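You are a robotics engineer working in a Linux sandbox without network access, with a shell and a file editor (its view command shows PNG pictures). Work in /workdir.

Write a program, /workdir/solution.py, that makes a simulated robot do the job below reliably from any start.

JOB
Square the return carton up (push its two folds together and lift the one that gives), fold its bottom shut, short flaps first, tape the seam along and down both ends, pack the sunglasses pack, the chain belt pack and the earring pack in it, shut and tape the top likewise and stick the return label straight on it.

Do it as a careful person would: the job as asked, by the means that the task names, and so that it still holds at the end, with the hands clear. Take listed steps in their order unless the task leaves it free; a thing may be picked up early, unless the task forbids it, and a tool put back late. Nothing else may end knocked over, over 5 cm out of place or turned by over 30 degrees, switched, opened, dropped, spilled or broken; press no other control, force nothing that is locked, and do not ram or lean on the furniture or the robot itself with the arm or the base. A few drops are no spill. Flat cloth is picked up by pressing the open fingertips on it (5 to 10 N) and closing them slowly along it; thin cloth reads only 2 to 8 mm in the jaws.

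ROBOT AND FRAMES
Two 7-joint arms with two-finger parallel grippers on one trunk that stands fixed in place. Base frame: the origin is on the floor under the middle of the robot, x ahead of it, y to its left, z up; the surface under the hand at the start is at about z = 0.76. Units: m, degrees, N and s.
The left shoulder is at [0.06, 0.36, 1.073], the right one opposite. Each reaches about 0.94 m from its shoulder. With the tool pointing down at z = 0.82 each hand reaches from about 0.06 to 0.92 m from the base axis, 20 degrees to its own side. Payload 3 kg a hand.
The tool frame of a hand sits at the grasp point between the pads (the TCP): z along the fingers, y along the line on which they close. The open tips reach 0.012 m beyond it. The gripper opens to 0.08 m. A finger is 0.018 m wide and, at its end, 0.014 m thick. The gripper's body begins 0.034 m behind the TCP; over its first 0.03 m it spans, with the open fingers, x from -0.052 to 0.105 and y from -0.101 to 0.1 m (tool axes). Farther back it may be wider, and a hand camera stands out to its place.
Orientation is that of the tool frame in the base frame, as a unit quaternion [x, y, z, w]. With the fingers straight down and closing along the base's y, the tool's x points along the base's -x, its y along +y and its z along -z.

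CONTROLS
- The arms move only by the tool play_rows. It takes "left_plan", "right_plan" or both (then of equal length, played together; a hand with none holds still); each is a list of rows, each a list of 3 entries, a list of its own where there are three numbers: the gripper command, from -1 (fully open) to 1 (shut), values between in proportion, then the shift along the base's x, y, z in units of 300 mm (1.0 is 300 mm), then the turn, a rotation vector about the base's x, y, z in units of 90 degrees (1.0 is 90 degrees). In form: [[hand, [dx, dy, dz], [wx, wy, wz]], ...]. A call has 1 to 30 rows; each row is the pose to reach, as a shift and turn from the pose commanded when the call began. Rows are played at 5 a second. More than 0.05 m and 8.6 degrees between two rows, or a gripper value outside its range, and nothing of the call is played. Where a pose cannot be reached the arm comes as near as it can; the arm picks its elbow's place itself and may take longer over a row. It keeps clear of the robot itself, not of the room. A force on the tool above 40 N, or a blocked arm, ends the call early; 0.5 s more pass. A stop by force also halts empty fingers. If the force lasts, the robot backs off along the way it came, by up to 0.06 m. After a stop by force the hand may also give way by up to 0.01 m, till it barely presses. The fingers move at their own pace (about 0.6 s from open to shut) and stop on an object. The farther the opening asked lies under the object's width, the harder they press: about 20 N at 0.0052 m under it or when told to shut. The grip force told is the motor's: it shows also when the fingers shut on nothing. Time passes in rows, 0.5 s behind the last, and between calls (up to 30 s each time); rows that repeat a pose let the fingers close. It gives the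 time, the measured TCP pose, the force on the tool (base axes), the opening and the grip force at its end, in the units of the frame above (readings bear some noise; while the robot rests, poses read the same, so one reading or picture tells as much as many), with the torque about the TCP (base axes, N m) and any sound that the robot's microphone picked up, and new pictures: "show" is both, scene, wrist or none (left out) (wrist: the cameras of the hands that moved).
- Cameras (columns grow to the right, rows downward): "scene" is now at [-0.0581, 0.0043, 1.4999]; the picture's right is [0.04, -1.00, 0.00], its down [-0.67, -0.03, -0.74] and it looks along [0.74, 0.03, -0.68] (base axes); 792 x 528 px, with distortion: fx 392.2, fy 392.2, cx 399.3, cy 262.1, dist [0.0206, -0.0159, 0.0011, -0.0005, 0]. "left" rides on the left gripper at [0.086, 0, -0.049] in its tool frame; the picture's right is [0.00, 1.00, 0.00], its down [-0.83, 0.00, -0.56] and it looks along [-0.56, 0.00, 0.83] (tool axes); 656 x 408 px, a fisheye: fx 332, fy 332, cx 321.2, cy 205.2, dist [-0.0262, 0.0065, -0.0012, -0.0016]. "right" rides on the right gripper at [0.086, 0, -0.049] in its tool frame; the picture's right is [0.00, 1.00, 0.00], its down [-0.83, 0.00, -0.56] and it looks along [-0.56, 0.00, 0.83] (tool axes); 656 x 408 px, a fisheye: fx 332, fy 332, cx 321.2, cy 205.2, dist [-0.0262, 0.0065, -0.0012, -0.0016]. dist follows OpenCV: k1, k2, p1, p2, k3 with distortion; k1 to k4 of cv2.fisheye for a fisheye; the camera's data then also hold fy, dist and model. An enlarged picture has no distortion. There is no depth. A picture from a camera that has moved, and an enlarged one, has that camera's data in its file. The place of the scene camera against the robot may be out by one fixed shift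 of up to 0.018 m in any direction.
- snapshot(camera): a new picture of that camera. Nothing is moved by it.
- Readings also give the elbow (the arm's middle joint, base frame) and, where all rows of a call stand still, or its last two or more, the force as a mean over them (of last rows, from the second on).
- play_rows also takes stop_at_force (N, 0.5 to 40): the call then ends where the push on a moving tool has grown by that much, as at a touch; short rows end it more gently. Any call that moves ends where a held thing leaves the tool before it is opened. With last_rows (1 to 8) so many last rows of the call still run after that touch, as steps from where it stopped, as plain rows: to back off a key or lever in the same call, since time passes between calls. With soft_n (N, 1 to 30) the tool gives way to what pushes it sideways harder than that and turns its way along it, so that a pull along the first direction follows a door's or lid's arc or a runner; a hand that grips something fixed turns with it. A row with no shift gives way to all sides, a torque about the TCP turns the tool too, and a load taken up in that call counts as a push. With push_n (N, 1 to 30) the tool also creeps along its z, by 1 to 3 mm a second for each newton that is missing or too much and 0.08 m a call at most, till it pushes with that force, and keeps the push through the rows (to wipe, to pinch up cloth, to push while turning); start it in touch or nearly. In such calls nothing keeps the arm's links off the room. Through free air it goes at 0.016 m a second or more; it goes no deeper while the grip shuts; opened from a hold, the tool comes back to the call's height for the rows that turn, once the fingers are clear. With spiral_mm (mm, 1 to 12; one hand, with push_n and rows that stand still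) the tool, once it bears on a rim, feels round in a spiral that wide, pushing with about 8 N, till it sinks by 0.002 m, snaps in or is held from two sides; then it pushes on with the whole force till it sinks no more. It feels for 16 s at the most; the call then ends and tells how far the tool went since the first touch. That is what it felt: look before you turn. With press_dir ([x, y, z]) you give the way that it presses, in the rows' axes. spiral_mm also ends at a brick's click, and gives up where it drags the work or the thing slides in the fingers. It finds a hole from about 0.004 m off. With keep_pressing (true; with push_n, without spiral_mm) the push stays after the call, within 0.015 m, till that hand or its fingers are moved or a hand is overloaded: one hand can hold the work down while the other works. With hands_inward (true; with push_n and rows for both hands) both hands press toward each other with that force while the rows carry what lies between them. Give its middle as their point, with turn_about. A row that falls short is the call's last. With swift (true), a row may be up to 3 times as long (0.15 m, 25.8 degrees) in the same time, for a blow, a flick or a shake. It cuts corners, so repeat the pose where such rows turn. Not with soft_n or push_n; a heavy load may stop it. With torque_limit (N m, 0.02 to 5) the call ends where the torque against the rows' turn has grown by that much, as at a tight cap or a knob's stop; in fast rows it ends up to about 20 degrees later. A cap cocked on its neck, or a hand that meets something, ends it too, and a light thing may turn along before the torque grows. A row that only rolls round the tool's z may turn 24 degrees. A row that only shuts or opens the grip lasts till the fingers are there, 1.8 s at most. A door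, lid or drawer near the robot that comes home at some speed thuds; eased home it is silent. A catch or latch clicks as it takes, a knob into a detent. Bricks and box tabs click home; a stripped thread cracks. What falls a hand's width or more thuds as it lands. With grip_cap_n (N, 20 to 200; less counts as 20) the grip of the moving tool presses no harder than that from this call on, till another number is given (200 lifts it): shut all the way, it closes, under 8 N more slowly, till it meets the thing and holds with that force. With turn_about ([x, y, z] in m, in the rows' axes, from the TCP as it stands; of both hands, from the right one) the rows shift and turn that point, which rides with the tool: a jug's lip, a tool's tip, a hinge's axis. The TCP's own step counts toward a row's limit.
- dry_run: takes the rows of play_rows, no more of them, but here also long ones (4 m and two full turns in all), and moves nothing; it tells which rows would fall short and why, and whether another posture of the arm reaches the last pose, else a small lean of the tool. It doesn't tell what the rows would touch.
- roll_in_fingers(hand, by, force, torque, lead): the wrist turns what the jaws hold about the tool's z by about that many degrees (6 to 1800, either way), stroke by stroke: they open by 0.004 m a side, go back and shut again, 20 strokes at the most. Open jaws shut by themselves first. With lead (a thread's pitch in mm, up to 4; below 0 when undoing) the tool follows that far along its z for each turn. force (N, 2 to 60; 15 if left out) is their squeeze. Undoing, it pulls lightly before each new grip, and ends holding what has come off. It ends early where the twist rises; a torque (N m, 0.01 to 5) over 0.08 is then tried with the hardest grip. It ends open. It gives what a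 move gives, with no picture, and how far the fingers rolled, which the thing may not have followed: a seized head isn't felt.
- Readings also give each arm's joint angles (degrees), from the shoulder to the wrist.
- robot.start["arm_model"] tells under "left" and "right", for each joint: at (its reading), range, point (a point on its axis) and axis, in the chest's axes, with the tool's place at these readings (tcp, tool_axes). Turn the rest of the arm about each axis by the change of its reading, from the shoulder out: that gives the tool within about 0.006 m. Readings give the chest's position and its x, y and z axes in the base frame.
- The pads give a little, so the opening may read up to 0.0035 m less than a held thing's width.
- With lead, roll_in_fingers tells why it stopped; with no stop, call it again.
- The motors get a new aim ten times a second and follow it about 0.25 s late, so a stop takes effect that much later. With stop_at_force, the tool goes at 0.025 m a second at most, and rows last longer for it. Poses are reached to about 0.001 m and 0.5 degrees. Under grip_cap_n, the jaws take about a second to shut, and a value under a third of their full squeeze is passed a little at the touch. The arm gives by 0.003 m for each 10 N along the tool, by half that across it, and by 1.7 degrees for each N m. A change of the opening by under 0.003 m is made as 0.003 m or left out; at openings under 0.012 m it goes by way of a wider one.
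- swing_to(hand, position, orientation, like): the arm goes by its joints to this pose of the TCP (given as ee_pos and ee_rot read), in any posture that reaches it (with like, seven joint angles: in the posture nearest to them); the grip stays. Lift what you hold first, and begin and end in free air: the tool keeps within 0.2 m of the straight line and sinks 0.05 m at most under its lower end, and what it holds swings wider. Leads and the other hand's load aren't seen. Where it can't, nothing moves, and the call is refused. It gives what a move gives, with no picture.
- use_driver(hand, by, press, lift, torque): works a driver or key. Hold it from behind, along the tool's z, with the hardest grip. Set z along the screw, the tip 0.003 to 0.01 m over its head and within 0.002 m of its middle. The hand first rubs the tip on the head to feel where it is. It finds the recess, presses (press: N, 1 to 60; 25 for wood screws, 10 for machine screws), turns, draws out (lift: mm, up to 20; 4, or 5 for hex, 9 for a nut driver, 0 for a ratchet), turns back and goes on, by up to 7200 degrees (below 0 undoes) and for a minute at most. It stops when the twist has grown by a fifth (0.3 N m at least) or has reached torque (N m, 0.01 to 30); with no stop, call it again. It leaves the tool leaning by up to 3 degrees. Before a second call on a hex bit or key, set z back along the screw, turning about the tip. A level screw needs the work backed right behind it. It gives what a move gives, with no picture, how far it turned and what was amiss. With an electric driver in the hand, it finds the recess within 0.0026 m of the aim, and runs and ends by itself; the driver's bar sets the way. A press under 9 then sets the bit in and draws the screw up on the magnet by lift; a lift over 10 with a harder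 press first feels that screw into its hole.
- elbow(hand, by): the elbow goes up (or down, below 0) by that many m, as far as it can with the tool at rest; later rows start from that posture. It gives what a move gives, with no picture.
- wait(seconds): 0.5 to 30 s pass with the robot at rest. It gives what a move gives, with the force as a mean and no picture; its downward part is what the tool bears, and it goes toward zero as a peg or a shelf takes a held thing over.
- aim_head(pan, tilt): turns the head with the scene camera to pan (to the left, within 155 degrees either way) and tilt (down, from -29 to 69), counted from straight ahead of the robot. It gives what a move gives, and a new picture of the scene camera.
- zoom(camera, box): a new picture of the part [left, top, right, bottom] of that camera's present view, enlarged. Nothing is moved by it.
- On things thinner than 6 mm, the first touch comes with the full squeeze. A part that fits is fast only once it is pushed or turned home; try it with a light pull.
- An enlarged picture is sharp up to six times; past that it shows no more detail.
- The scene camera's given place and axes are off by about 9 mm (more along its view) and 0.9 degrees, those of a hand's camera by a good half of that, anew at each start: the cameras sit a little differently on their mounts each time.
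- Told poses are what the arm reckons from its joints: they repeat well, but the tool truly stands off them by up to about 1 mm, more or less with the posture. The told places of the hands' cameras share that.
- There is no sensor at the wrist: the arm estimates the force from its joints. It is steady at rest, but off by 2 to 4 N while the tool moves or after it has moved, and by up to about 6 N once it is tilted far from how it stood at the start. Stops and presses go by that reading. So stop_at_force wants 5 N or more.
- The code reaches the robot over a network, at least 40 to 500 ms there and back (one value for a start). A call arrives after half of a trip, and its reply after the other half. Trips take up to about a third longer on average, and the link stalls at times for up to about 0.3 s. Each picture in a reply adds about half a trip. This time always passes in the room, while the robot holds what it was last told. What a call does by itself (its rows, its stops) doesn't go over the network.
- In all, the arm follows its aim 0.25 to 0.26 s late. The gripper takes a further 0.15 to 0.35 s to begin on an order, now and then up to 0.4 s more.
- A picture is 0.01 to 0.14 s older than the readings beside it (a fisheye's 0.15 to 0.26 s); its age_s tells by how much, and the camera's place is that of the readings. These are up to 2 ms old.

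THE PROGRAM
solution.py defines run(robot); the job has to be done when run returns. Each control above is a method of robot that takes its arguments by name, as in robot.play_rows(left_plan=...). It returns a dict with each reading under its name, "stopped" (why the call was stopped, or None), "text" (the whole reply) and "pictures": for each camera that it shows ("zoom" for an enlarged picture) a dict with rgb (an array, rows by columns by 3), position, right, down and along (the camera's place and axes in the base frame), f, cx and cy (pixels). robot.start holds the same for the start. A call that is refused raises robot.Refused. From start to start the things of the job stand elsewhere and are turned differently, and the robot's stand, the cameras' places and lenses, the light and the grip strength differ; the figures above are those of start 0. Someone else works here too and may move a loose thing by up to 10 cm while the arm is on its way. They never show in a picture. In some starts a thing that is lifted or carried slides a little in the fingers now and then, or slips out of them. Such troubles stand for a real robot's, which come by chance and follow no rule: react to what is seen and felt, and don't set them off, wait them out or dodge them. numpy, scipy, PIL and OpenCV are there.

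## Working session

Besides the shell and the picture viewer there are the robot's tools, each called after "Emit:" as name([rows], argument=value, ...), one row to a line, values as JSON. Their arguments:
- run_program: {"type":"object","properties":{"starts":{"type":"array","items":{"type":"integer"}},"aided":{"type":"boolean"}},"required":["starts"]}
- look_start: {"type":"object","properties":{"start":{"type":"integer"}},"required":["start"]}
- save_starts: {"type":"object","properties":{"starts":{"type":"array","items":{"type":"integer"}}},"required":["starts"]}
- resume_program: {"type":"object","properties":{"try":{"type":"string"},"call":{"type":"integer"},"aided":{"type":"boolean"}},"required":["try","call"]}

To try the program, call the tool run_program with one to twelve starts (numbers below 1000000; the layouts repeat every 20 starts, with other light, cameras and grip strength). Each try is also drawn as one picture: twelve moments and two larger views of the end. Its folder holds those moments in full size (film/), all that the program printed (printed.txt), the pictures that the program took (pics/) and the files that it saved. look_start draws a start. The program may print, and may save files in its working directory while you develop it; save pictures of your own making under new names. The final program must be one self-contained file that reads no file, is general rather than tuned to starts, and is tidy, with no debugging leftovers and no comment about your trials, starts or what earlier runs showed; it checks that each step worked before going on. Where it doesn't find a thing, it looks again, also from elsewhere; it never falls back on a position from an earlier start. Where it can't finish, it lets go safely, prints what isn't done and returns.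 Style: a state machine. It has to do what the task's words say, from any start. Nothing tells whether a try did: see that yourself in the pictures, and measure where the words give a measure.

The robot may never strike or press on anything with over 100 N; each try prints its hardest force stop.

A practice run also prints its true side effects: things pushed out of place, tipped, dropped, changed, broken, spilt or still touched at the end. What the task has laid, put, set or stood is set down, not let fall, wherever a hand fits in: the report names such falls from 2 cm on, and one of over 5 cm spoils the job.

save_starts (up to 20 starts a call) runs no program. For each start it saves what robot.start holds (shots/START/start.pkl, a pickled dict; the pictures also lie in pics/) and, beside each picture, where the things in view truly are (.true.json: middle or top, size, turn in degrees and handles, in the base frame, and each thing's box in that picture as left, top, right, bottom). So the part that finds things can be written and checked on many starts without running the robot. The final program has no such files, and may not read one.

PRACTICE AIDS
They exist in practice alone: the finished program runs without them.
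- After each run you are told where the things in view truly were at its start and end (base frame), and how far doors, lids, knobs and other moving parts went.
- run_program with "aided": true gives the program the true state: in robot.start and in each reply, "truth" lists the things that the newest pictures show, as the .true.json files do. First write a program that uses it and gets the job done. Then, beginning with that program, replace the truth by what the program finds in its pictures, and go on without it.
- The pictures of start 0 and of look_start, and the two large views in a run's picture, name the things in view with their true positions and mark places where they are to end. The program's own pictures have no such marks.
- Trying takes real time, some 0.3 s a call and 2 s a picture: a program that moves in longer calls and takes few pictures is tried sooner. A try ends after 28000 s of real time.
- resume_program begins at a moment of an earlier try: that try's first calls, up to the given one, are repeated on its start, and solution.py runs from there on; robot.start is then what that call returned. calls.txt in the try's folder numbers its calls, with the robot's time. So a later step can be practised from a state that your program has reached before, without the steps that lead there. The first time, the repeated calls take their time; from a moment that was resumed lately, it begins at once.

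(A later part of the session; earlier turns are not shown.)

```bash
cd /workdir; ls -la src dev; wc -l src/*.py; cat src/a_geom.py
```

```text
dev:
total 268
drwxr-xr-x 2 agent agent 4096 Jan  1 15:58 .
drwxr-xr-x 9 agent agent 4096 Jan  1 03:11 ..
-rw-r--r-- 1 agent agent 4371 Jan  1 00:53 base.py
-rw-r--r-- 1 agent agent 9298 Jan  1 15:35 cal.pkl
-rw-r--r-- 1 agent agent 2009 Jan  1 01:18 cam.py
-rw-r--r-- 1 agent agent 2809 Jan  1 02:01 chain.py
-rw-r--r-- 1 agent agent 3388 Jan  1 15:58 data.py
-rw-r--r-- 1 agent agent 2595 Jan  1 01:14 dbg.py
-rw-r--r-- 1 agent agent 5821 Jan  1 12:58 devrun.py
-rw-r--r-- 1 agent agent 1621 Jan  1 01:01 e1.py
-rw-r--r-- 1 agent agent 1996 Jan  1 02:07 e10.py
-rw-r--r-- 1 agent agent 2291 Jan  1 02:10 e11.py
-rw-r--r-- 1 agent agent 2952 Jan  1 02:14 e12.py
-rw-r--r-- 1 agent agent 1653 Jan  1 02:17 e13.py
-rw-r--r-- 1 agent agent 1118 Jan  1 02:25 e14.py
-rw-r--r-- 1 agent agent 1262 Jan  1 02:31 e15.py
-rw-r--r-- 1 agent agent 2581 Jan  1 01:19 e2.py
-rw-r--r-- 1 agent agent 2980 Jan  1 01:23 e3.py
-rw-r--r-- 1 agent agent 3155 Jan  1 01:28 e4.py
-rw-r--r-- 1 agent agent 3467 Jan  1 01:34 e5.py
-rw-r--r-- 1 agent agent 1059 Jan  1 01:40 e6.py
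-rw-r--r-- 1 agent agent 1495 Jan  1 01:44 e7.py
-rw-r--r-- 1 agent agent 2138 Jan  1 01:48 e8.py
-rw-r--r-- 1 agent agent 2452 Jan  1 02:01 e9.py
-rw-r--r-- 1 agent agent 1413 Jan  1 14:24 ex.py
-rw-r--r-- 1 agent agent 4368 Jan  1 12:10 fake.py
-rw-r--r-- 1 agent agent 2740 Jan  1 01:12 kin.py
-rwxr-xr-x 1 agent agent   60 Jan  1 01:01 last.sh
-rw-r--r-- 1 agent agent  746 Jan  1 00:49 lib0.py
-rwxr-xr-x 1 agent agent  150 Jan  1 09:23 log.sh
-rwxr-xr-x 1 agent agent  291 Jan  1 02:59 mk.sh
-rw-r--r-- 1 agent agent  650 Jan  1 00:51 mont.py
-rw-r--r-- 1 agent agent  872 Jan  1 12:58 part.py
-rw-r--r-- 1 agent agent 1403 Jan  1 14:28 per.py
-rw-r--r-- 1 agent agent 1431 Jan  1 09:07 replay.py
-rw-r--r-- 1 agent agent 2265 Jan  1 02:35 study1.py
-rw-r--r-- 1 agent agent 1002 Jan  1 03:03 study10.py
-rw-r--r-- 1 agent agent 1880 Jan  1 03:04 study11.py
-rw-r--r-- 1 agent agent  802 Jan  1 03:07 study12.py
-rw-r--r-- 1 agent agent  752 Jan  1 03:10 study13.py
-rw-r--r-- 1 agent agent 1148 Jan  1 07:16 study14.py
-rw-r--r-- 1 agent agent 1637 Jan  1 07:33 study15.py
-rw-r--r-- 1 agent agent 1746 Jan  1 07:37 study16.py
-rw-r--r-- 1 agent agent  737 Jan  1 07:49 study17.py
-rw-r--r-- 1 agent agent  765 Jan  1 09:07 study18.py
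-rw-r--r-- 1 agent agent  536 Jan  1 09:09 study19.py
-rw-r--r-- 1 agent agent  788 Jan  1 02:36 study2.py
-rw-r--r-- 1 agent agent  856 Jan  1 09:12 study20.py
-rw-r--r-- 1 agent agent  518 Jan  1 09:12 study21.py
-rw-r--r-- 1 agent agent 2006 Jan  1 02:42 study3.py
-rw-r--r-- 1 agent agent 2842 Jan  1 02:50 study4.py
-rw-r--r-- 1 agent agent 2507 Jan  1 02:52 study5.py
-rw-r--r-- 1 agent agent  798 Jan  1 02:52 study6.py
-rw-r--r-- 1 agent agent  419 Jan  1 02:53 study7.py
-rw-r--r-- 1 agent agent  443 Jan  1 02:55 study8.py
-rw-r--r-- 1 agent agent  656 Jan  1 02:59 study9.py
-rw-r--r-- 1 agent agent  389 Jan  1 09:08 sub.py
-rw-r--r-- 1 agent agent 1353 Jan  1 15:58 t_looks.py
-rw-r--r-- 1 agent agent 1760 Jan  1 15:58 t_survey.py
-rw-r--r-- 1 agent agent  211 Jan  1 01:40 truth.py
-rw-r--r-- 1 agent agent 4223 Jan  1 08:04 truth_eyes.py

src:
total 108
drwxr-xr-x 2 agent agent  4096 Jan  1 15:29 .
drwxr-xr-x 9 agent agent  4096 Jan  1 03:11 ..
-rw-r--r-- 1 agent agent  4298 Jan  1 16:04 a_geom.py
-rw-r--r-- 1 agent agent  4924 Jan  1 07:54 b_chain.py
-rw-r--r-- 1 agent agent 10783 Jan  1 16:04 c_arms.py
-rw-r--r-- 1 agent agent 12562 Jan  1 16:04 d_ways.py
-rw-r--r-- 1 agent agent 13708 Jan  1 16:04 e_view.py
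-rw-r--r-- 1 agent agent  2938 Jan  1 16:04 f_shapes.py
-rw-r--r-- 1 agent agent  9215 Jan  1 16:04 g_eyes.py
-rw-r--r-- 1 agent agent 22909 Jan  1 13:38 h_job.py
  145 src/a_geom.py
   90 src/b_chain.py
  205 src/c_arms.py
  241 src/d_ways.py
  226 src/e_view.py
   55 src/f_shapes.py
  154 src/g_eyes.py
  419 src/h_job.py
 1535 total
import copy
import functools
import itertools
import math

import cv2
import numpy as np
from scipy.spatial.transform import Rotation as Rot

X, Y, Z = np.eye(3)
SIDES = ("left", "right")
TABLE = 0.76


def sin(degrees):
    return math.sin(math.radians(degrees))


def cos(degrees):
    return math.cos(math.radians(degrees))


def unit(v):
    return np.asarray(v, float) / np.linalg.norm(v)


def heading(degrees):
    return np.array([cos(degrees), sin(degrees), 0.0])


def azimuth(v):
    return math.degrees(math.atan2(v[1], v[0]))


def wrap(degrees, period=360.0):
    return (degrees + period / 2) % period - period / 2


def turn(axis, degrees):
    return Rot.from_rotvec(unit(axis) * math.radians(degrees)).as_matrix()


def axes(z, x):
    """The rotation whose z axis is z and whose x axis lies as near to x as it can."""
    z = unit(z)
    x = unit(np.asarray(x, float) - z * np.dot(x, z))
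    return np.stack([x, np.cross(z, x), z], 1)


class Trouble(Exception):
    """A step did not work out."""


class Pose:
    """A place and an orientation; for a hand also the opening of its jaws (None: as they are)."""

    def __init__(self, p, R=None, jaws=None):
        self.p = np.array(p, float)
        self.R = np.eye(3) if R is None else np.array(R, float)
        self.jaws = jaws

    def __mul__(self, other):
        if isinstance(other, Pose):
            return Pose(self.p + self.R @ other.p, self.R @ other.R, other.jaws)
        return self.p + np.asarray(other, float) @ self.R.T

    def inv(self):
        return Pose(-self.R.T @ self.p, self.R.T)

    def shifted(self, d):
        return Pose(self.p + np.asarray(d, float), self.R, self.jaws)

    def back(self, length):
        return self.shifted(-length * self.R[:, 2])

    def turned(self, axis, degrees, about=None):
        T = turn(axis, degrees)
        centre = self.p if about is None else np.asarray(about, float)
        return Pose(centre + T @ (self.p - centre), T @ self.R, self.jaws)

    def reversed(self):
        return self.turned(self.R[:, 2], 180)

    def opened(self, jaws):
        return Pose(self.p, self.R, jaws)

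    def gap(self, other):
        return (float(np.linalg.norm(other.p - self.p)),
                math.degrees(Rot.from_matrix(other.R @ self.R.T).magnitude()))

    def near(self, other, length, angle):
        return bool(np.all(np.array(self.gap(other)) < (length, angle)))

    def toward(self, other, s):
        w = Rot.from_matrix(other.R @ self.R.T).as_rotvec()
        jaws = other.jaws if None in (self.jaws, other.jaws) else self.jaws + s * (other.jaws - self.jaws)
        return Pose(self.p + s * (other.p - self.p), Rot.from_rotvec(s * w).as_matrix() @ self.R, jaws)

    @property
    def yaw(self):
        return azimuth(self.R[:, 0])


def placed(x, y, yaw, z=TABLE):
    return Pose([x, y, z], turn(Z, yaw))


def grounded(pose):
    return placed(*pose.p[:2], pose.yaw)


def matrix(pose):
    return np.vstack([np.c_[pose.R, pose.p], [0, 0, 0, 1]])


def block(low, high, pose=Pose(0 * Z)):
    """The matrix that takes the cube from -1 to 1 onto a block with these corners in the pose's frame."""
    low, high = np.minimum(low, high), np.maximum(low, high)
    return matrix(pose) @ matrix(Pose((low + high) / 2, np.diag((high - low) / 2)))


def tip(point, z, x, jaws=None):
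    """The tool pose that has the ends of the fingers at the point."""
    return Pose(point, axes(z, x), jaws).back(0.012)


def refine(poses, step, spin):
    """The same way, with poses put in between so that none is too far from the one before."""
    way = [poses[0]]
    for goal in poses[1:]:
        start = way[-1]
        length, angle = start.gap(goal)
        n = max(1, math.ceil(max(length / step, angle / spin) - 1e-6))
        way += [start.toward(goal, (k + 1) / n) for k in range(n)]
    return way


def distance(points, obstacles):
    """From points to the nearest obstacle: a pose under its middle, and its half length, half width and height."""
    found = []
    for pose, size in obstacles:
        local = pose.inv() * points
        outside = np.concatenate([np.abs(local[..., :2]), local[..., 2:]], -1) - size
        found.append(np.linalg.norm(np.maximum(outside, 0), axis=-1) + np.minimum(outside.max(-1), 0))
    return np.min(found, 0)
```

```bash
cd /workdir; cat src/b_chain.py src/c_arms.py
```

```text
class Chain:
    """Kinematics of one arm, for many postures at once."""

    HAND = np.array([[0, 0, -0.21], [0, 0, -0.14], [0, 0.07, -0.07], [0, -0.07, -0.07], [0, 0, -0.07], [0.096, 0, -0.069],
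                     [0, 0.02, -0.01], [0, -0.02, -0.01]])
    RADII = np.array([70, 70, 65, 65, 65, 60, 55, 50, 55, 50, 48, 40, 40, 45, 25, 20, 20]) / 1000

    def __init__(self, model, chest):
        self.q0 = np.radians(model["at"])
        self.limits = np.radians(model["range"])
        self.points = np.array(model["point"]) + chest
        self.axes = np.array([unit(a) for a in model["axis"]])
        self.tcp = np.array(model["tcp"]) + chest
        self.tool = Rot.from_matrix(np.array(model["tool_axes"]).T).as_matrix()
        self.skews = [np.cross(np.eye(3), a) for a in self.axes]
        self.shoulder = self.points[0]

    def forward(self, q):
        R, t = np.tile(np.eye(3), (len(q), 1, 1)), np.zeros((len(q), 3))
        points, ways = [], []
        for i, K in enumerate(self.skews):
            points.append(R @ self.points[i] + t)
            ways.append(R @ self.axes[i])
            d = (q[:, i] - self.q0[i])[:, None, None]
            R = R @ (np.eye(3) + np.sin(d) * K + (1 - np.cos(d)) * (K @ K))
            t = points[-1] - R @ self.points[i]
        return R @ self.tcp + t, R @ self.tool, np.stack(points, 1), np.stack(ways, 1)

    def pose(self, posture):
        p, R = self.forward(posture[None])[:2]
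        return Pose(p[0], R[0])

    def solve(self, q, pose, rounds):
        """The postures nearest to q that reach the pose, and by how much each misses it."""
        middle, half = self.limits.mean(1), np.ptp(self.limits, axis=1) / 2
        for left in range(rounds, -1, -1):
            p, R, points, ways = self.forward(q)
            e = np.c_[pose.p - p, 0.3 * Rot.from_matrix(pose.R @ R.transpose(0, 2, 1)).as_rotvec()]
            if not left:
                return q, np.linalg.norm(e, axis=1)
            Jt = np.concatenate([np.cross(ways, p[:, None] - points), 0.3 * ways], 2)
            J = Jt.transpose(0, 2, 1)
            ease = -0.05 * ((q - middle) / half) ** 9 * (left > 2)
            e = e - (J @ ease[..., None])[..., 0]
            dq = ease + (Jt @ np.linalg.solve(J @ Jt + 1e-4 * np.eye(6), e[..., None]))[..., 0]
            dq *= np.minimum(1, 0.35 / (np.abs(dq).max(1, keepdims=True) + 1e-9))
            q = np.clip(q + dq, *self.limits.T)

    def balls(self, q):
        """Centres of the balls that stand for the arm: base, shoulder, upper arm, elbow, forearm, wrist, hand."""
        p, R, at, ways = self.forward(q)
        forearm = ways[:, 4] * np.sign(self.axes[4] @ (self.points[4] - self.points[3]))
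        arm = [at[:, 0] - 0.14 * Z, at[:, 0], (at[:, 0] + at[:, 2]) / 2, at[:, 2], at[:, 3],
               at[:, 4] - 0.28 * forearm, at[:, 4] - 0.15 * forearm, at[:, 4] + 0.05 * ways[:, 5], at[:, 4]]
        return np.concatenate([np.stack(arm, 1), p[:, None] + self.HAND @ R.transpose(0, 2, 1)], 1)

    def room(self, a, b, these=slice(None), those=slice(None)):
        d = np.linalg.norm(a[..., these, None, :] - b[..., None, those, :], axis=-1)
        return (d - self.RADII[these, None] - self.RADII[those]).min((-1, -2))

    def comfort(self, q):
        """How far postures are from joint limits, singularities, the arm itself and the table, in degrees."""
        balls, degrees = self.balls(q), np.degrees(q)
        trunk = np.linalg.norm(balls[:, 4:, :2] - [-0.05, 0], axis=2) - self.RADII[4:] - 0.13
        return np.stack([np.degrees(np.minimum(q - self.limits[:, 0], self.limits[:, 1] - q)).min(1),
                         degrees[:, 5] - 8, degrees[:, 3] - 32,
                         500 * self.room(balls, balls, slice(7, None), slice(0, 3)),
                         1000 * (balls[:, 3:10, 2] - self.RADII[3:10] - TABLE - 0.05).min(1), 500 * trunk.min(1)], 1)

    def seeds(self, pose):
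        aim = math.radians(azimuth(pose.back(0.2).p - self.shoulder))
        shoulders = [(0, 0.2, 0), (0, -0.5, 0)] + [(s * a, b, -s * a) for s in (1, -1)
                                                   for a, b in ((0.8, 0.5), (1.2, 1.0), (1.0, -0.7))]
        return np.array([[aim + a, b, c, 2.1, e, 1.2, g] for a, b, c in shoulders
                         for e in (-1.6, 0, 1.6) for g in (-2.8, -0.8, 1.2)])

    def follow(self, q, poses):
        """Leads postures along a way; gives those that get through, as (way, posture, joint), and their comfort."""
        track, worst = [], np.full((len(q), 6), 60.0)
        for k, pose in enumerate(refine(poses, 0.12, 25)):
            q, miss = self.solve(q, pose, 4 if k else 22)
            good = miss < 0.004
            q, worst, track = q[good], worst[good], [t[good] for t in track]
            if not len(q):
                break
            track.append(q)
            worst = np.minimum(worst, self.comfort(q))
        return np.array(track), worst


class Arms:
    """Moves the hands: along given ways by rows, and from one way to the next by planned swings."""

    PARKED = np.radians([-10, -25, 0, 115, 0, 90, 0])

    def __init__(self, robot):
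        self.robot, self.last = robot, robot.start
        chest = np.array(robot.start["chest position"])
        self.chains = {h: Chain(robot.start["arm_model"][h], chest) for h in SIDES}
        self.aim = {h: self.pose(h).opened(min(0.08, self.opening(h))) for h in SIDES}
        self.load = {h: [] for h in SIDES}
        self.obstacles = {}

    def pose(self, h):
        return Pose(self.last[h + "_ee_pos"], Rot.from_quat(self.last[h + "_ee_rot"]).as_matrix())

    def joints(self, h):
        return np.radians(self.last[h + "_joint angles"])

    def opening(self, h):
        return self.last[h + "_opening"]

    def holds(self, h):
        return self.last[h + "_gripper_force"] > 3 and self.opening(h) > 0.00015

    def call(self, control, **arguments):
        self.last = {**self.last, "stopped": None, **getattr(self.robot, control)(**arguments)}
        if self.last["stopped"]:
            self.settle(*SIDES)
        return self.last

    def settle(self, *hands):
        for h in hands:
            self.aim[h] = self.pose(h).opened(self.aim[h].jaws)

    def move(self, left=None, right=None, step=0.045, spin=8.0, hold=0, feel=False, **options):
        """Leads one hand or both through poses. With feel, a stop is told (False) and is no trouble."""
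        ways = {h: w if isinstance(w, list) else [w] for h, w in zip(SIDES, (left, right)) if w is not None}
        rows = {h: [self.aim[h]] for h in ways}
        for leg in range(max(map(len, ways.values()))):
            goals = {h: w[min(leg, len(w) - 1)] for h, w in ways.items()}
            count = max(len(refine([rows[h][-1], goals[h]], step, spin)) - 1 for h in ways)
            for h, goal in goals.items():
                start = rows[h][-1]
                goal = goal.opened(start.jaws) if goal.jaws is None else goal
                rows[h] += [start.toward(goal, (k + 1) / count) for k in range(count)]
        rows = {h: r[1:] + r[-1:] * hold for h, r in rows.items()}
        total = len(next(iter(rows.values())))
        calls = math.ceil(total / 30)
        for c in range(calls):
            part = {h: r[c * total // calls:(c + 1) * total // calls] for h, r in rows.items()}
            self.call("play_rows", **{h + "_plan": [self.row(h, q) for q in r] for h, r in part.items()}, **options)
            self.aim.update({h: r[-1] for h, r in part.items()})
            short = [h for h in ways if not self.aim[h].near(self.pose(h), 0.018, 6)]
            if self.last["stopped"] or short:
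                self.settle(*ways)
                if feel and self.last["stopped"]:
                    return False
                raise Trouble(self.last["stopped"] or f"the {short[0]} hand fell short")
        return True

    def row(self, h, q):
        w = Rot.from_matrix(q.R @ self.aim[h].R.T).as_rotvec() / (math.pi / 2)
        return [float(np.clip(1 - q.jaws / 0.04, -1, 1)), ((q.p - self.aim[h].p) / 0.3).tolist(), w.tolist()]

    def grip(self, hold=0, **jaws):
        self.move(**{h: self.aim[h].opened(j) for h, j in jaws.items()}, hold=hold)

    def postures(self, h, ways):
        """The best few ways to do one of the given ways: (comfort, index of the way, postures along it)."""
        chain, found = self.chains[h], []
        for index, way in enumerate(ways):
            track, worst = chain.follow(np.r_[[self.joints(h)], chain.seeds(way[0])], way)
            if len(worst):
                ease = worst.min(1)
                if "flaps" in self.obstacles:
                    links = chain.balls(track.reshape(-1, 7))[:, 4:10].reshape(len(track), -1, 6, 3)
                    ease = np.minimum(ease, 10 + 1000 * (distance(links, [self.obstacles["flaps"]]) - chain.RADII[4:10]).min((0, 2)))
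                rank = np.minimum(ease, 30) + 0.1 * ease - 1.5 * np.abs(track[0] - self.joints(h)).sum(1)
                found += [(rank[k], ease[k], index, track[:, k]) for k in np.argsort(-rank)[:8]]
        return sorted(found, key=lambda f: -f[0])[:12]

    def plan(self, **ways):
        """Postures for one hand or both, each given a list of ways to choose from; gives their comfort too."""
        chain, options = self.chains["left"], {}
        for h in SIDES:
            found = self.postures(h, ways[h]) if h in ways else [(99, 99, None, self.joints(h)[None])]
            options[h] = [(*f, self.chains[h].balls(f[3][np.linspace(0, len(f[3]) - 1, 8).round().astype(int)]))
                          for f in found]
        best = (-math.inf, -math.inf, None)
        for left, right in itertools.product(*options.values()):
            room = 500 * chain.room(left[4], right[4], slice(2, None), slice(2, None)).min() - 5
            rank = min(left[0], right[0], room) + 0.05 * (left[0] + right[0])
            if rank > best[0]:
                choice = {h: (f[2], f[3][0]) for h, f in zip(SIDES, (left, right)) if h in ways}
                best = (rank, min(left[1], right[1], room), choice)
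        return best[1:]

    def bring(self, **ways):
        """Takes the hands to where their ways begin, and tells for each which of its ways it is to go."""
        _, choice = self.plan(**ways)
        if choice is None:
            raise Trouble("a pose is out of reach")
        chosen = {h: ways[h][index] for h, (index, _) in choice.items()}
        jaws = {h: w[0].jaws for h, w in chosen.items() if w[0].jaws not in (None, self.aim[h].jaws)}
        self.go(**{h: posture for h, (_, posture) in choice.items()})
        self.move(**{h: w[0] for h, w in chosen.items()}, hold=2 if jaws else 0)
        return chosen

    def park(self, *hands):
        self.go(**{h: self.PARKED for h in hands})

    def go(self, **postures):
        """Swings the arms to these postures, first the one whose way is free."""
        while postures:
            routes = {h: self.route(h, q) for h, q in postures.items()}
            free = {h: routes[h][0] + min(0, self.apart(h, q[None])[0] - 0.05) for h, q in postures.items()}
            h = max(free, key=free.get)
            other = SIDES[h == "left"]
            if free[h] < -0.015 and other in postures and np.abs(self.joints(other) - self.PARKED).max() > 0.1:
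                h, routes[other] = other, self.route(other, self.PARKED)
            else:
                del postures[h]
            for q in routes[h][1]:
                self.swing(h, q)

    def apart(self, h, q):
        """The room between one arm in these postures and the other as it stands."""
        chain, other = self.chains[h], SIDES[h == "left"]
        return chain.room(chain.balls(q), self.chains[other].balls(self.joints(other)[None]), slice(2, None))

    def clearance(self, h, q):
        chain = self.chains[h]
        balls, radii = chain.balls(q), chain.RADII
        room = np.minimum(self.apart(h, q) - 0.04, chain.comfort(q)[:, [3, 5]].min(1) / 500 + 0.03)
        p, R = chain.forward(q)[:2]
        for point, radius in self.load[h]:
            balls, radii = np.concatenate([balls, (p + R @ point)[:, None]], 1), np.r_[radii, radius]
        return np.minimum(room, (distance(balls[:, 3:], self.obstacles.values()) - radii[3:]).min(1))

    def route(self, h, posture):
        """Postures to swing through so that nothing is touched, and by how much that is missed (0: not at all)."""
        chain, start = self.chains[h], self.joints(h)

        def raised(q, lift):
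            pose = chain.pose(q)
            inward = unit((chain.shoulder - pose.p) * (X + Y)) * lift * 0.4
            outward = np.linalg.norm((chain.shoulder - pose.p)[:2]) < 0.5
            return [chain.solve(q[None], pose.shifted(Z * lift + (0 if outward else inward)), 10)[0][0]] if lift else []

        def miss(stops):
            q = np.concatenate([np.linspace(a, b, 12) for a, b in zip([start, *stops], [*stops, posture])])
            room, places = self.clearance(h, q), chain.forward(q)[0]
            ends = [room[k] + 0.15 * np.linalg.norm(places - places[k], axis=1) for k in (0, -1)]
            lack = np.minimum(0.0, room - np.minimum(0.04, np.minimum(*ends)) + 0.008)
            return lack.min() + lack.mean()

        def bridged(lift):
            a, b = (raised(q, lift)[0] for q in (start, posture))
            ends = chain.pose(a).p, chain.pose(b).p
            between = [chain.solve(q[None], Pose(p, chain.pose(q).R), 8)[0][0]
                       for q, p in zip(np.linspace(a, b, 4)[1:3], np.linspace(*ends, 4)[1:3])]
            return [a, *between, b]

        lifts = (0, 0), (0, 0.1), (0.1, 0), (0.1, 0.1), (0.2, 0.2), (0.3, 0.3)
        stops = max([*([*raised(start, first), *raised(posture, last)] for first, last in lifts), bridged(0.1), bridged(0.2)],
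                    key=lambda s: miss(s) - 0.001 * len(s))
        best, chance = miss(stops), np.random.default_rng(0)
        if best < -0.004:
            stops = np.array(max(bridged(0.1), bridged(0.2), key=miss))
            best = miss(stops)
            for size in np.tile([0.08, 0.2, 0.4], 150):
                step = chance.normal(0, size, (4, 7)) * (chance.random((4, 1)) < 0.5) * (chance.random(7) < 0.5)
                trial = np.clip(stops + step, *(chain.limits + [0.1, -0.1]).T)
                if miss(trial) > best + 0.0005:
                    best, stops = miss(trial), trial
                if best > -0.002:
                    break
        return best, [*stops, posture]

    def swing(self, h, posture, splits=2):
        chain, start = self.chains[h], self.joints(h)
        p, R = chain.forward(np.linspace(start, posture, 9))[:2]
        if np.abs(posture - start).max() < 0.02:
            return
        bent = np.linalg.norm(p - np.linspace(p[0], p[-1], 9), axis=1).max() > 0.17
        if not splits or not (bent or p[:, 2].min() < min(p[0, 2], p[-1, 2]) - 0.04):
            try:
                self.call("swing_to", hand=h, position=p[-1].tolist(), like=np.degrees(posture).tolist(),
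                          orientation=Rot.from_matrix(R[-1]).as_quat().tolist())
            except self.robot.Refused:
                if not splits:
                    if self.apart(h, np.linspace(start, posture, 9)).min() < 0.02:
                        raise Trouble("the arms are in each other's way") from None
                    self.move(**{h: [Pose(*pose) for pose in zip(p[2::2], R[2::2])]}, step=0.03)
                    return
            else:
                self.settle(h)
                if self.last["stopped"]:
                    raise Trouble(self.last["stopped"])
                return
        self.swing(h, (start + posture) / 2, splits - 1)
        self.swing(h, posture, splits - 1)
```

```bash
cd /workdir; cat src/d_ways.py
```

```text
# The carton's frame: origin on the table under its middle, x along the seam to the left, y toward the robot.
LENGTH, WIDTH, WALL, CARD, FLAP, SLOT = 0.22, 0.16, 0.101, 0.0035, 0.0815, 0.0022
OUTS = X, -X, Y, -Y
RIM = {"bottom": 0.182, "top": 0.103}
FINGER, PAD, REACH = 0.00875, 0.014, 0.775
HAND_HULL = np.array([*itertools.product((-0.019, 0.019), np.linspace(-0.102, 0.102, 11), (-0.034, -0.075, -0.115)),
                      *itertools.product((-FINGER, FINGER), (-0.055, 0.055), (0.012, -0.015)),
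                      *itertools.product((-0.052, 0.11), (-0.015, 0.015), (-0.05, -0.08))])
FLAT_HULL = np.array([[x, y, 0.005] for x in np.linspace(-0.19, 0.19, 9) for y in np.linspace(-0.131, 0.131, 7)])
PACKS = {"sunglasses": (0.15, 0.055, 0.04), "chain belt": (0.095, 0.056, 0.036), "earring": (0.075, 0.052, 0.028)}
LABEL, FEEDER = (0.114, 0.076), 0.075

# The tape gun's frame: x from the handle to the roller, z up as it lies.
GUN_HEIGHT, GUN_TAIL, HANDLE_Y = 0.029, -0.132, -0.0175
ROLL, ROLLER, ROLLER_RADIUS = np.array([0.0363, 0.0095, 0]), np.array([0.14, -0.051, 0]), 0.0125
GUN_GRIP = Pose([-0.047, HANDLE_Y, -0.002], axes([sin(28), 0, -cos(28)], X))
GUN_BLOCKS = (((0.031, 0.008), (0.053, 0.053, 0.058)), ((-0.09, HANDLE_Y), (0.065, 0.012, 0.046)),
              ((0.11, -0.035), (0.04, 0.03, 0.058)))
GUN_RESTS = (Pose(Z * GUN_HEIGHT), Pose(Z * 0.026, turn(X, 180)),
             Pose(Z * 0.0495, turn(Y, -21.6) @ turn(X, -90)), Pose(Z * 0.045, turn(Y, -6.6) @ turn(X, 90)))


class Flap:
    """One of the four upper flaps. Its angle counts from upright, and grows as it is folded in."""

    def __init__(self, out, rim):
        self.out, self.along = np.asarray(out, float), np.cross(Z, out)
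        self.long = abs(out[1]) > 0.5
        self.span = LENGTH if self.long else WIDTH
        self.hinge = self.out * ((WIDTH if self.long else LENGTH) + CARD) / 2 + Z * (rim - CARD * (not self.long))

    def radial(self, angle):
        return Z * cos(angle) - self.out * sin(angle)

    def normal(self, angle):
        return self.out * cos(angle) + Z * sin(angle)

    def at(self, angle, radius, depth=CARD / 2):
        return self.hinge + radius * self.radial(angle) + depth * self.normal(angle)

    def leaf(self, angle):
        corner = np.array([CARD / 2, self.span / 2 - SLOT, 0])
        return block(-corner, corner + Z * FLAP, Pose(self.hinge, axes(self.radial(angle), self.normal(angle))))


def touch(point, normal, z, x, jaws):
    """The hand with the foremost edge or corner of its finger ends on a point of a face."""
    R = axes(z, x)
    lead = np.sign(np.round(-np.asarray(normal) @ R, 3))
    return tip(point - R @ (lead * [FINGER, jaws / 2 + PAD, 0]), z, x, jaws)


def leaning(out, lean):
    return -out * sin(lean) - Z * cos(lean)


def both_rolls(way):
    return [way, [pose.reversed() for pose in way]]


def diamond(opening):
    """The length of the diagonal between the folds, and its angles with the short and the long wall."""
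    length = math.sqrt(LENGTH ** 2 + WIDTH ** 2 + 2 * LENGTH * WIDTH * cos(opening))
    long = math.degrees(math.asin(WIDTH * sin(opening) / length))
    return length, opening - long, long


def on_fold(side, opening, tilt, jaws, squeeze):
    """A hand on its fold of the opening carton. Frame: x from the left fold to the right one, z to the upper walls."""
    length, *angles = diamond(opening)
    upper, lower = angles if side == "left" else angles[::-1]
    z, y = np.array([sin(tilt), -cos(tilt)]), np.array([cos(tilt), sin(tilt)])
    up, down = np.array([-sin(upper), cos(upper)]), np.array([-sin(lower), -cos(lower)])
    if tilt >= 90 - lower:
        outer = np.linalg.solve([down, up], [CARD, CARD - jaws * (up @ y)])
    else:
        past = CARD * down + 0.002 * z
        outer = np.linalg.solve([y, up], [CARD * (down @ y), CARD - jaws * (up @ y)])
        outer = past if tilt < 45 or (outer - past) @ z < 0 else outer
    a, b = outer + y * jaws / 2
    s = 1 if side == "left" else -1
    return tip([s * (a + squeeze - length / 2), 0, b], [s * z[0], 0, z[1]], -Y, jaws)


def pitched(pose, degrees):
    """The hand tilted about its closing line, on the corner of its fingers that then leads."""
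    corner = math.copysign(FINGER, degrees)
    return pose.turned(pose.R[:, 1], -degrees, pose * [corner, 0, 0.012]).shifted(-pose.R[:, 0] * corner * bool(degrees))


def squaring_way(side, flat, stand, pitch=0):
    """From the folds of the flat carton up into the air, and round so that its bottom flaps point up."""
    s = 1 if side == "left" else -1
    tilt, height = (12, 0.0035) if side == "left" else (16, 0.009)
    across = s * X * cos(tilt) + Z * sin(tilt)
    beside = flat * tip(Z * height - s * X * 0.202 + 0.04 * across, leaning(-s * X, tilt), -Y, 0.08)
    pushed = beside.shifted(s * flat.R[:, 0] * 0.018)
    way = [beside.shifted(Z * 0.09), beside.shifted(Z * 0.02), beside, pushed, pushed.shifted(Z * 0.025 * (s < 0))]
    for opening, tilts, jaws, height, nose, roll, squeeze, share in (
            (20, (20, 22), 0.08, 0.04, 5, 0, 0.003, 0), (30, (28, 26), 0.06, 0.06, 3, 0, 0.002, 0),
            (45, (38, 32), 0.04, 0.1, 0, 0, 0.002, 0.1), (60, (50, 42), 0.025, 0.14, 0, 0, 0.001, 0.4),
            (62, (70, 60), 0.025, 0.18, 0, 0, 0.001, 0.8), (66, (90, 90), 0.025, 0.23, 0, 0, 0.001, 1),
            (68, (90, 90), 0.025, 0.23, 0, 45, 0.001, 1), (70, (90, 90), 0.025, 0.22, 0, 90, 0.001, 1)):
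        frame = flat.toward(stand, share) * Pose(Z * height, turn(Y, -nose) @ turn(X, -roll))
        way.append(frame * on_fold(side, opening, tilts[s < 0], jaws, squeeze))
    return [pitched(pose, pitch) for pose in way[:-3]] + way[-3:]


def standing_fold(side, stand, opening, height):
    return stand * Pose(Z * height, turn(X, -90)) * on_fold(side, opening, 90, 0.025, 0.001)


def prefold_way(flap, start, camera):
    """Shut fingers bend a short flap far in, so that it stays low, and leave."""
    def on(angle):
        tilt = max(42, 8 - angle)
        radius = 0.044 + PAD * (1 if angle + tilt < 90 else -1)
        return touch(flap.at(angle, radius) + 0.025 * camera, flap.normal(angle), leaning(flap.out, tilt), camera, 0)

    near = on(start).shifted(flap.out * 0.035)
    out = on(65).shifted(Z * 0.02)
    return [near.shifted(flap.out * 0.03 + Z * 0.05), near, *map(on, np.linspace(start, 127, 14)), on(110), on(90),
            on(75), out, out.back(0.09)]


def spread_way(flap, most, lean, camera):
    """Open fingers reach in behind an upright flap and bend it outward."""
    def on(angle):
        return touch(flap.at(angle, 0.06, -CARD / 2), -flap.normal(angle), leaning(flap.out, lean), camera * flap.out, 0.06)

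    inside = on(0).shifted(-flap.out * (0.012 + 0.022 * sin(lean)))
    arc = [on(a) for a in np.linspace(-max(lean, 10), -most, 7)]
    return [inside.shifted(Z * 0.07 + flap.out * 0.05), inside.shifted(Z * 0.05), inside, *arc, *arc[-2:1:-1], arc[2].shifted(Z * 0.09)]


def holder(rim, side, angle, lift=0.0):
    """Open fingers on the ends of both short flaps, close by one long flap."""
    point = Flap(X, rim).at(angle, FLAP - 0.002)
    return tip(side * 0.05 + Z * (point[2] + lift), -Z, side, min(0.08, 2 * point[0] + 0.007))


def pinch(flap, end, angle, jaws, inset=0.018):
    """The hand at one end of a long flap, with the flap between its pads."""
    radial = flap.radial(angle)
    return Pose(flap.at(angle, 0.069, 0) + end * (LENGTH / 2 - inset),
                axes(-end * cos(10) - radial * sin(10), radial), jaws)


def straddle(rim, angle, lift=0.0, lean=52):
    """The left fingers on both long flaps, near the left end."""
    point = Flap(Y, rim).at(angle, 0.068)
    return touch(X * 0.07 + Z * (point[2] + lift), Z, leaning(X, lean), -X, min(0.08, 2 * point[1]))


def end_grip(out, roll, pitch, height, gap, jaws):
    """The finger ends on an end wall, rolled about a level axle at this height. They grip up to a pitch of 15 degrees."""
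    point = out * (LENGTH / 2 + CARD + gap) + Z * math.copysign(FINGER, pitch)
    return Pose(Z * height, turn(X, roll)) * touch(point, out, leaning(out, 90 - pitch), -Z, jaws)


def taping(top, x, up, lean):
    """The tape gun with its roller's axle at x, up over the carton's top, and its handle leaning to the left."""
    return Pose(X * x + Z * (top + up), axes(Y, leaning(X, lean))) * Pose(-ROLLER)


def laying_out(roll):
    """The gun hangs by its tail; its roller trails on the table till it lies right side up, and it is pushed home."""
    stations = [(0.09, 0.33, 10), (0.09, 0.266, 45), (-0.06, 0.249, 40)]
    stations += [(0.032 - 0.284 * cos(a) + 0.029 * sin(a), 0.284 * sin(a) + 0.029 * (cos(a) - 1), 10 + a / 2) for a in range(55, -1, -11)]
    return [Pose([x, HANDLE_Y, up], axes(leaning(-X, lean), roll * X)) for x, up, lean in (*stations, (GUN_TAIL, 0, 10))]


def toppling(gun):
    """Shut fingers push the gun that stands on its edge over, so that it lies right side up."""
    over = tip(gun * ROLL + Z * 0.033, -Z, -heading(gun.yaw), 0)
    return [over.shifted(gun.R[:, 2] * side + Z * up) for side, up in ((0.052, 0.12), (0.052, 0), (-0.02, 0), (0, 0.12))]


class Loose:
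    """Where a thing on the table is gripped (best first) and where it is pressed on to slide it. Frame: on the table under it."""

    def __init__(self, grips, outline, top, size, turns):
        self.grips, self.outline, self.top, self.size, self.turns = grips, np.array(outline), top, size, turns

    @classmethod
    def pack(cls, size):
        grips = [Pose(Z * (size[2] - 0.003), turn(X, tilt) @ axes(leaning(-roll * X, 15), roll * X), 0.08)
                 for tilt in (0, 8, -8) for roll in (1, -1)]
        outline = [[x * size[0], y * size[1], 0.02] for x in np.linspace(-0.5, 0.5, 7) for y in (-0.5, 0.5)]
        return cls(grips, outline, 0 * Z, size, range(-45, 46, 15))

    @classmethod
    def gun(cls, up):
        grips = [Pose([GUN_TAIL, up * HANDLE_Y, GUN_HEIGHT], axes(leaning(-roll * X, lean), roll * X), 0.05)
                 for lean in (10, 35) for roll in (1, -1)]
        outline = [ROLL + 0.055 * heading(a) for a in range(0, 360, 30)] + [ROLLER + 0.012 * X, [-0.152, HANDLE_Y, 0]]
        return cls(grips, np.array(outline) * [1, up, 1] + Z * 0.02, ROLL * [1, up, 1], (0.08, 0.08, 0.0545), [0])

    def pressed(self, yaw, lean):
        """The finger ends on its top, as far apart as they fit on it."""
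        length, width, height = self.size
        spread = min((length - 0.026) / (abs(sin(yaw)) + 1e-6), (width - 0.022) / (abs(cos(yaw)) + 1e-6), 0.08)
        return touch(self.top + Z * (height - 0.0045), Z, leaning(heading(yaw), lean), heading(yaw), spread - PAD)


def viewpoint(eye, target, up):
    """The hand whose camera looks from the eye at the target."""
    R = axes(target - eye, up) @ axes([-0.56, 0, 0.83], [0.83, 0, 0.56]).T
    return Pose(eye - R @ [0.086, 0, -0.049], R)


def laying(hand, slot, camera):
    """The hand above the open carton and in it, at its left end (slot 1), its right end or its middle."""
    tilt = 25 * slot if slot else -10 * (hand == "left")
    put = Pose([0.06 * slot, 0, 0.056 if slot else 0.046], turn(Y, -tilt) @ axes(leaning(-camera * Y, 15), camera * Y))
    return [put.shifted(Z * 0.2), put]


def on_tab(x, up, camera, jaws=0.0):
    """The hand on the label's free end (frame: the flat label, x from that end to the other), one finger above it."""
    return tip(X * x + Z * up, leaning(-X, 40), camera * Y, jaws)


def peeling(camera):
    """Round the end that stands over the feeder, and up till the label is off."""
    return [on_tab(-0.08, 0.07, camera, 0.04), on_tab(-0.06, -0.002, camera, 0.04), on_tab(-0.032, -0.002, camera, 0.04),
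            on_tab(-0.032, 0.016, camera, 0.04), on_tab(-0.02, 0.046, camera), on_tab(-0.004, 0.076, camera), on_tab(0, 0.16, camera)]


def sticking(camera):
    """The label comes down on its far end and is rolled flat from there."""
    return [on_tab(x, up, camera) for x, up in ((-0.001, 0.13), (-0.001, 0.085), (-0.001, 0.074), (-0.023, 0.043), (-0.032, 0.018))]


def smoothing():
    """The backs of the finger ends, leaning so far that they slide, hold the label's far end and then rub it down."""
    stations = ((0.13, 0.06, 0.022), (0.047, 0.02, 0.022), (0.047, -0.003, 0.022), (-0.05, -0.003, 0.022), (-0.05, 0.004, 0.046),
                (-0.05, -0.003, 0.046), (0.05, -0.003, 0.046), (0.05, 0.004, 0), (0.05, -0.003, 0), (-0.05, -0.003, 0), (-0.04, 0.06, 0))
    return [touch(X * x + Z * up, Z, leaning(X, 52), -X, jaws) for x, up, jaws in stations]
```

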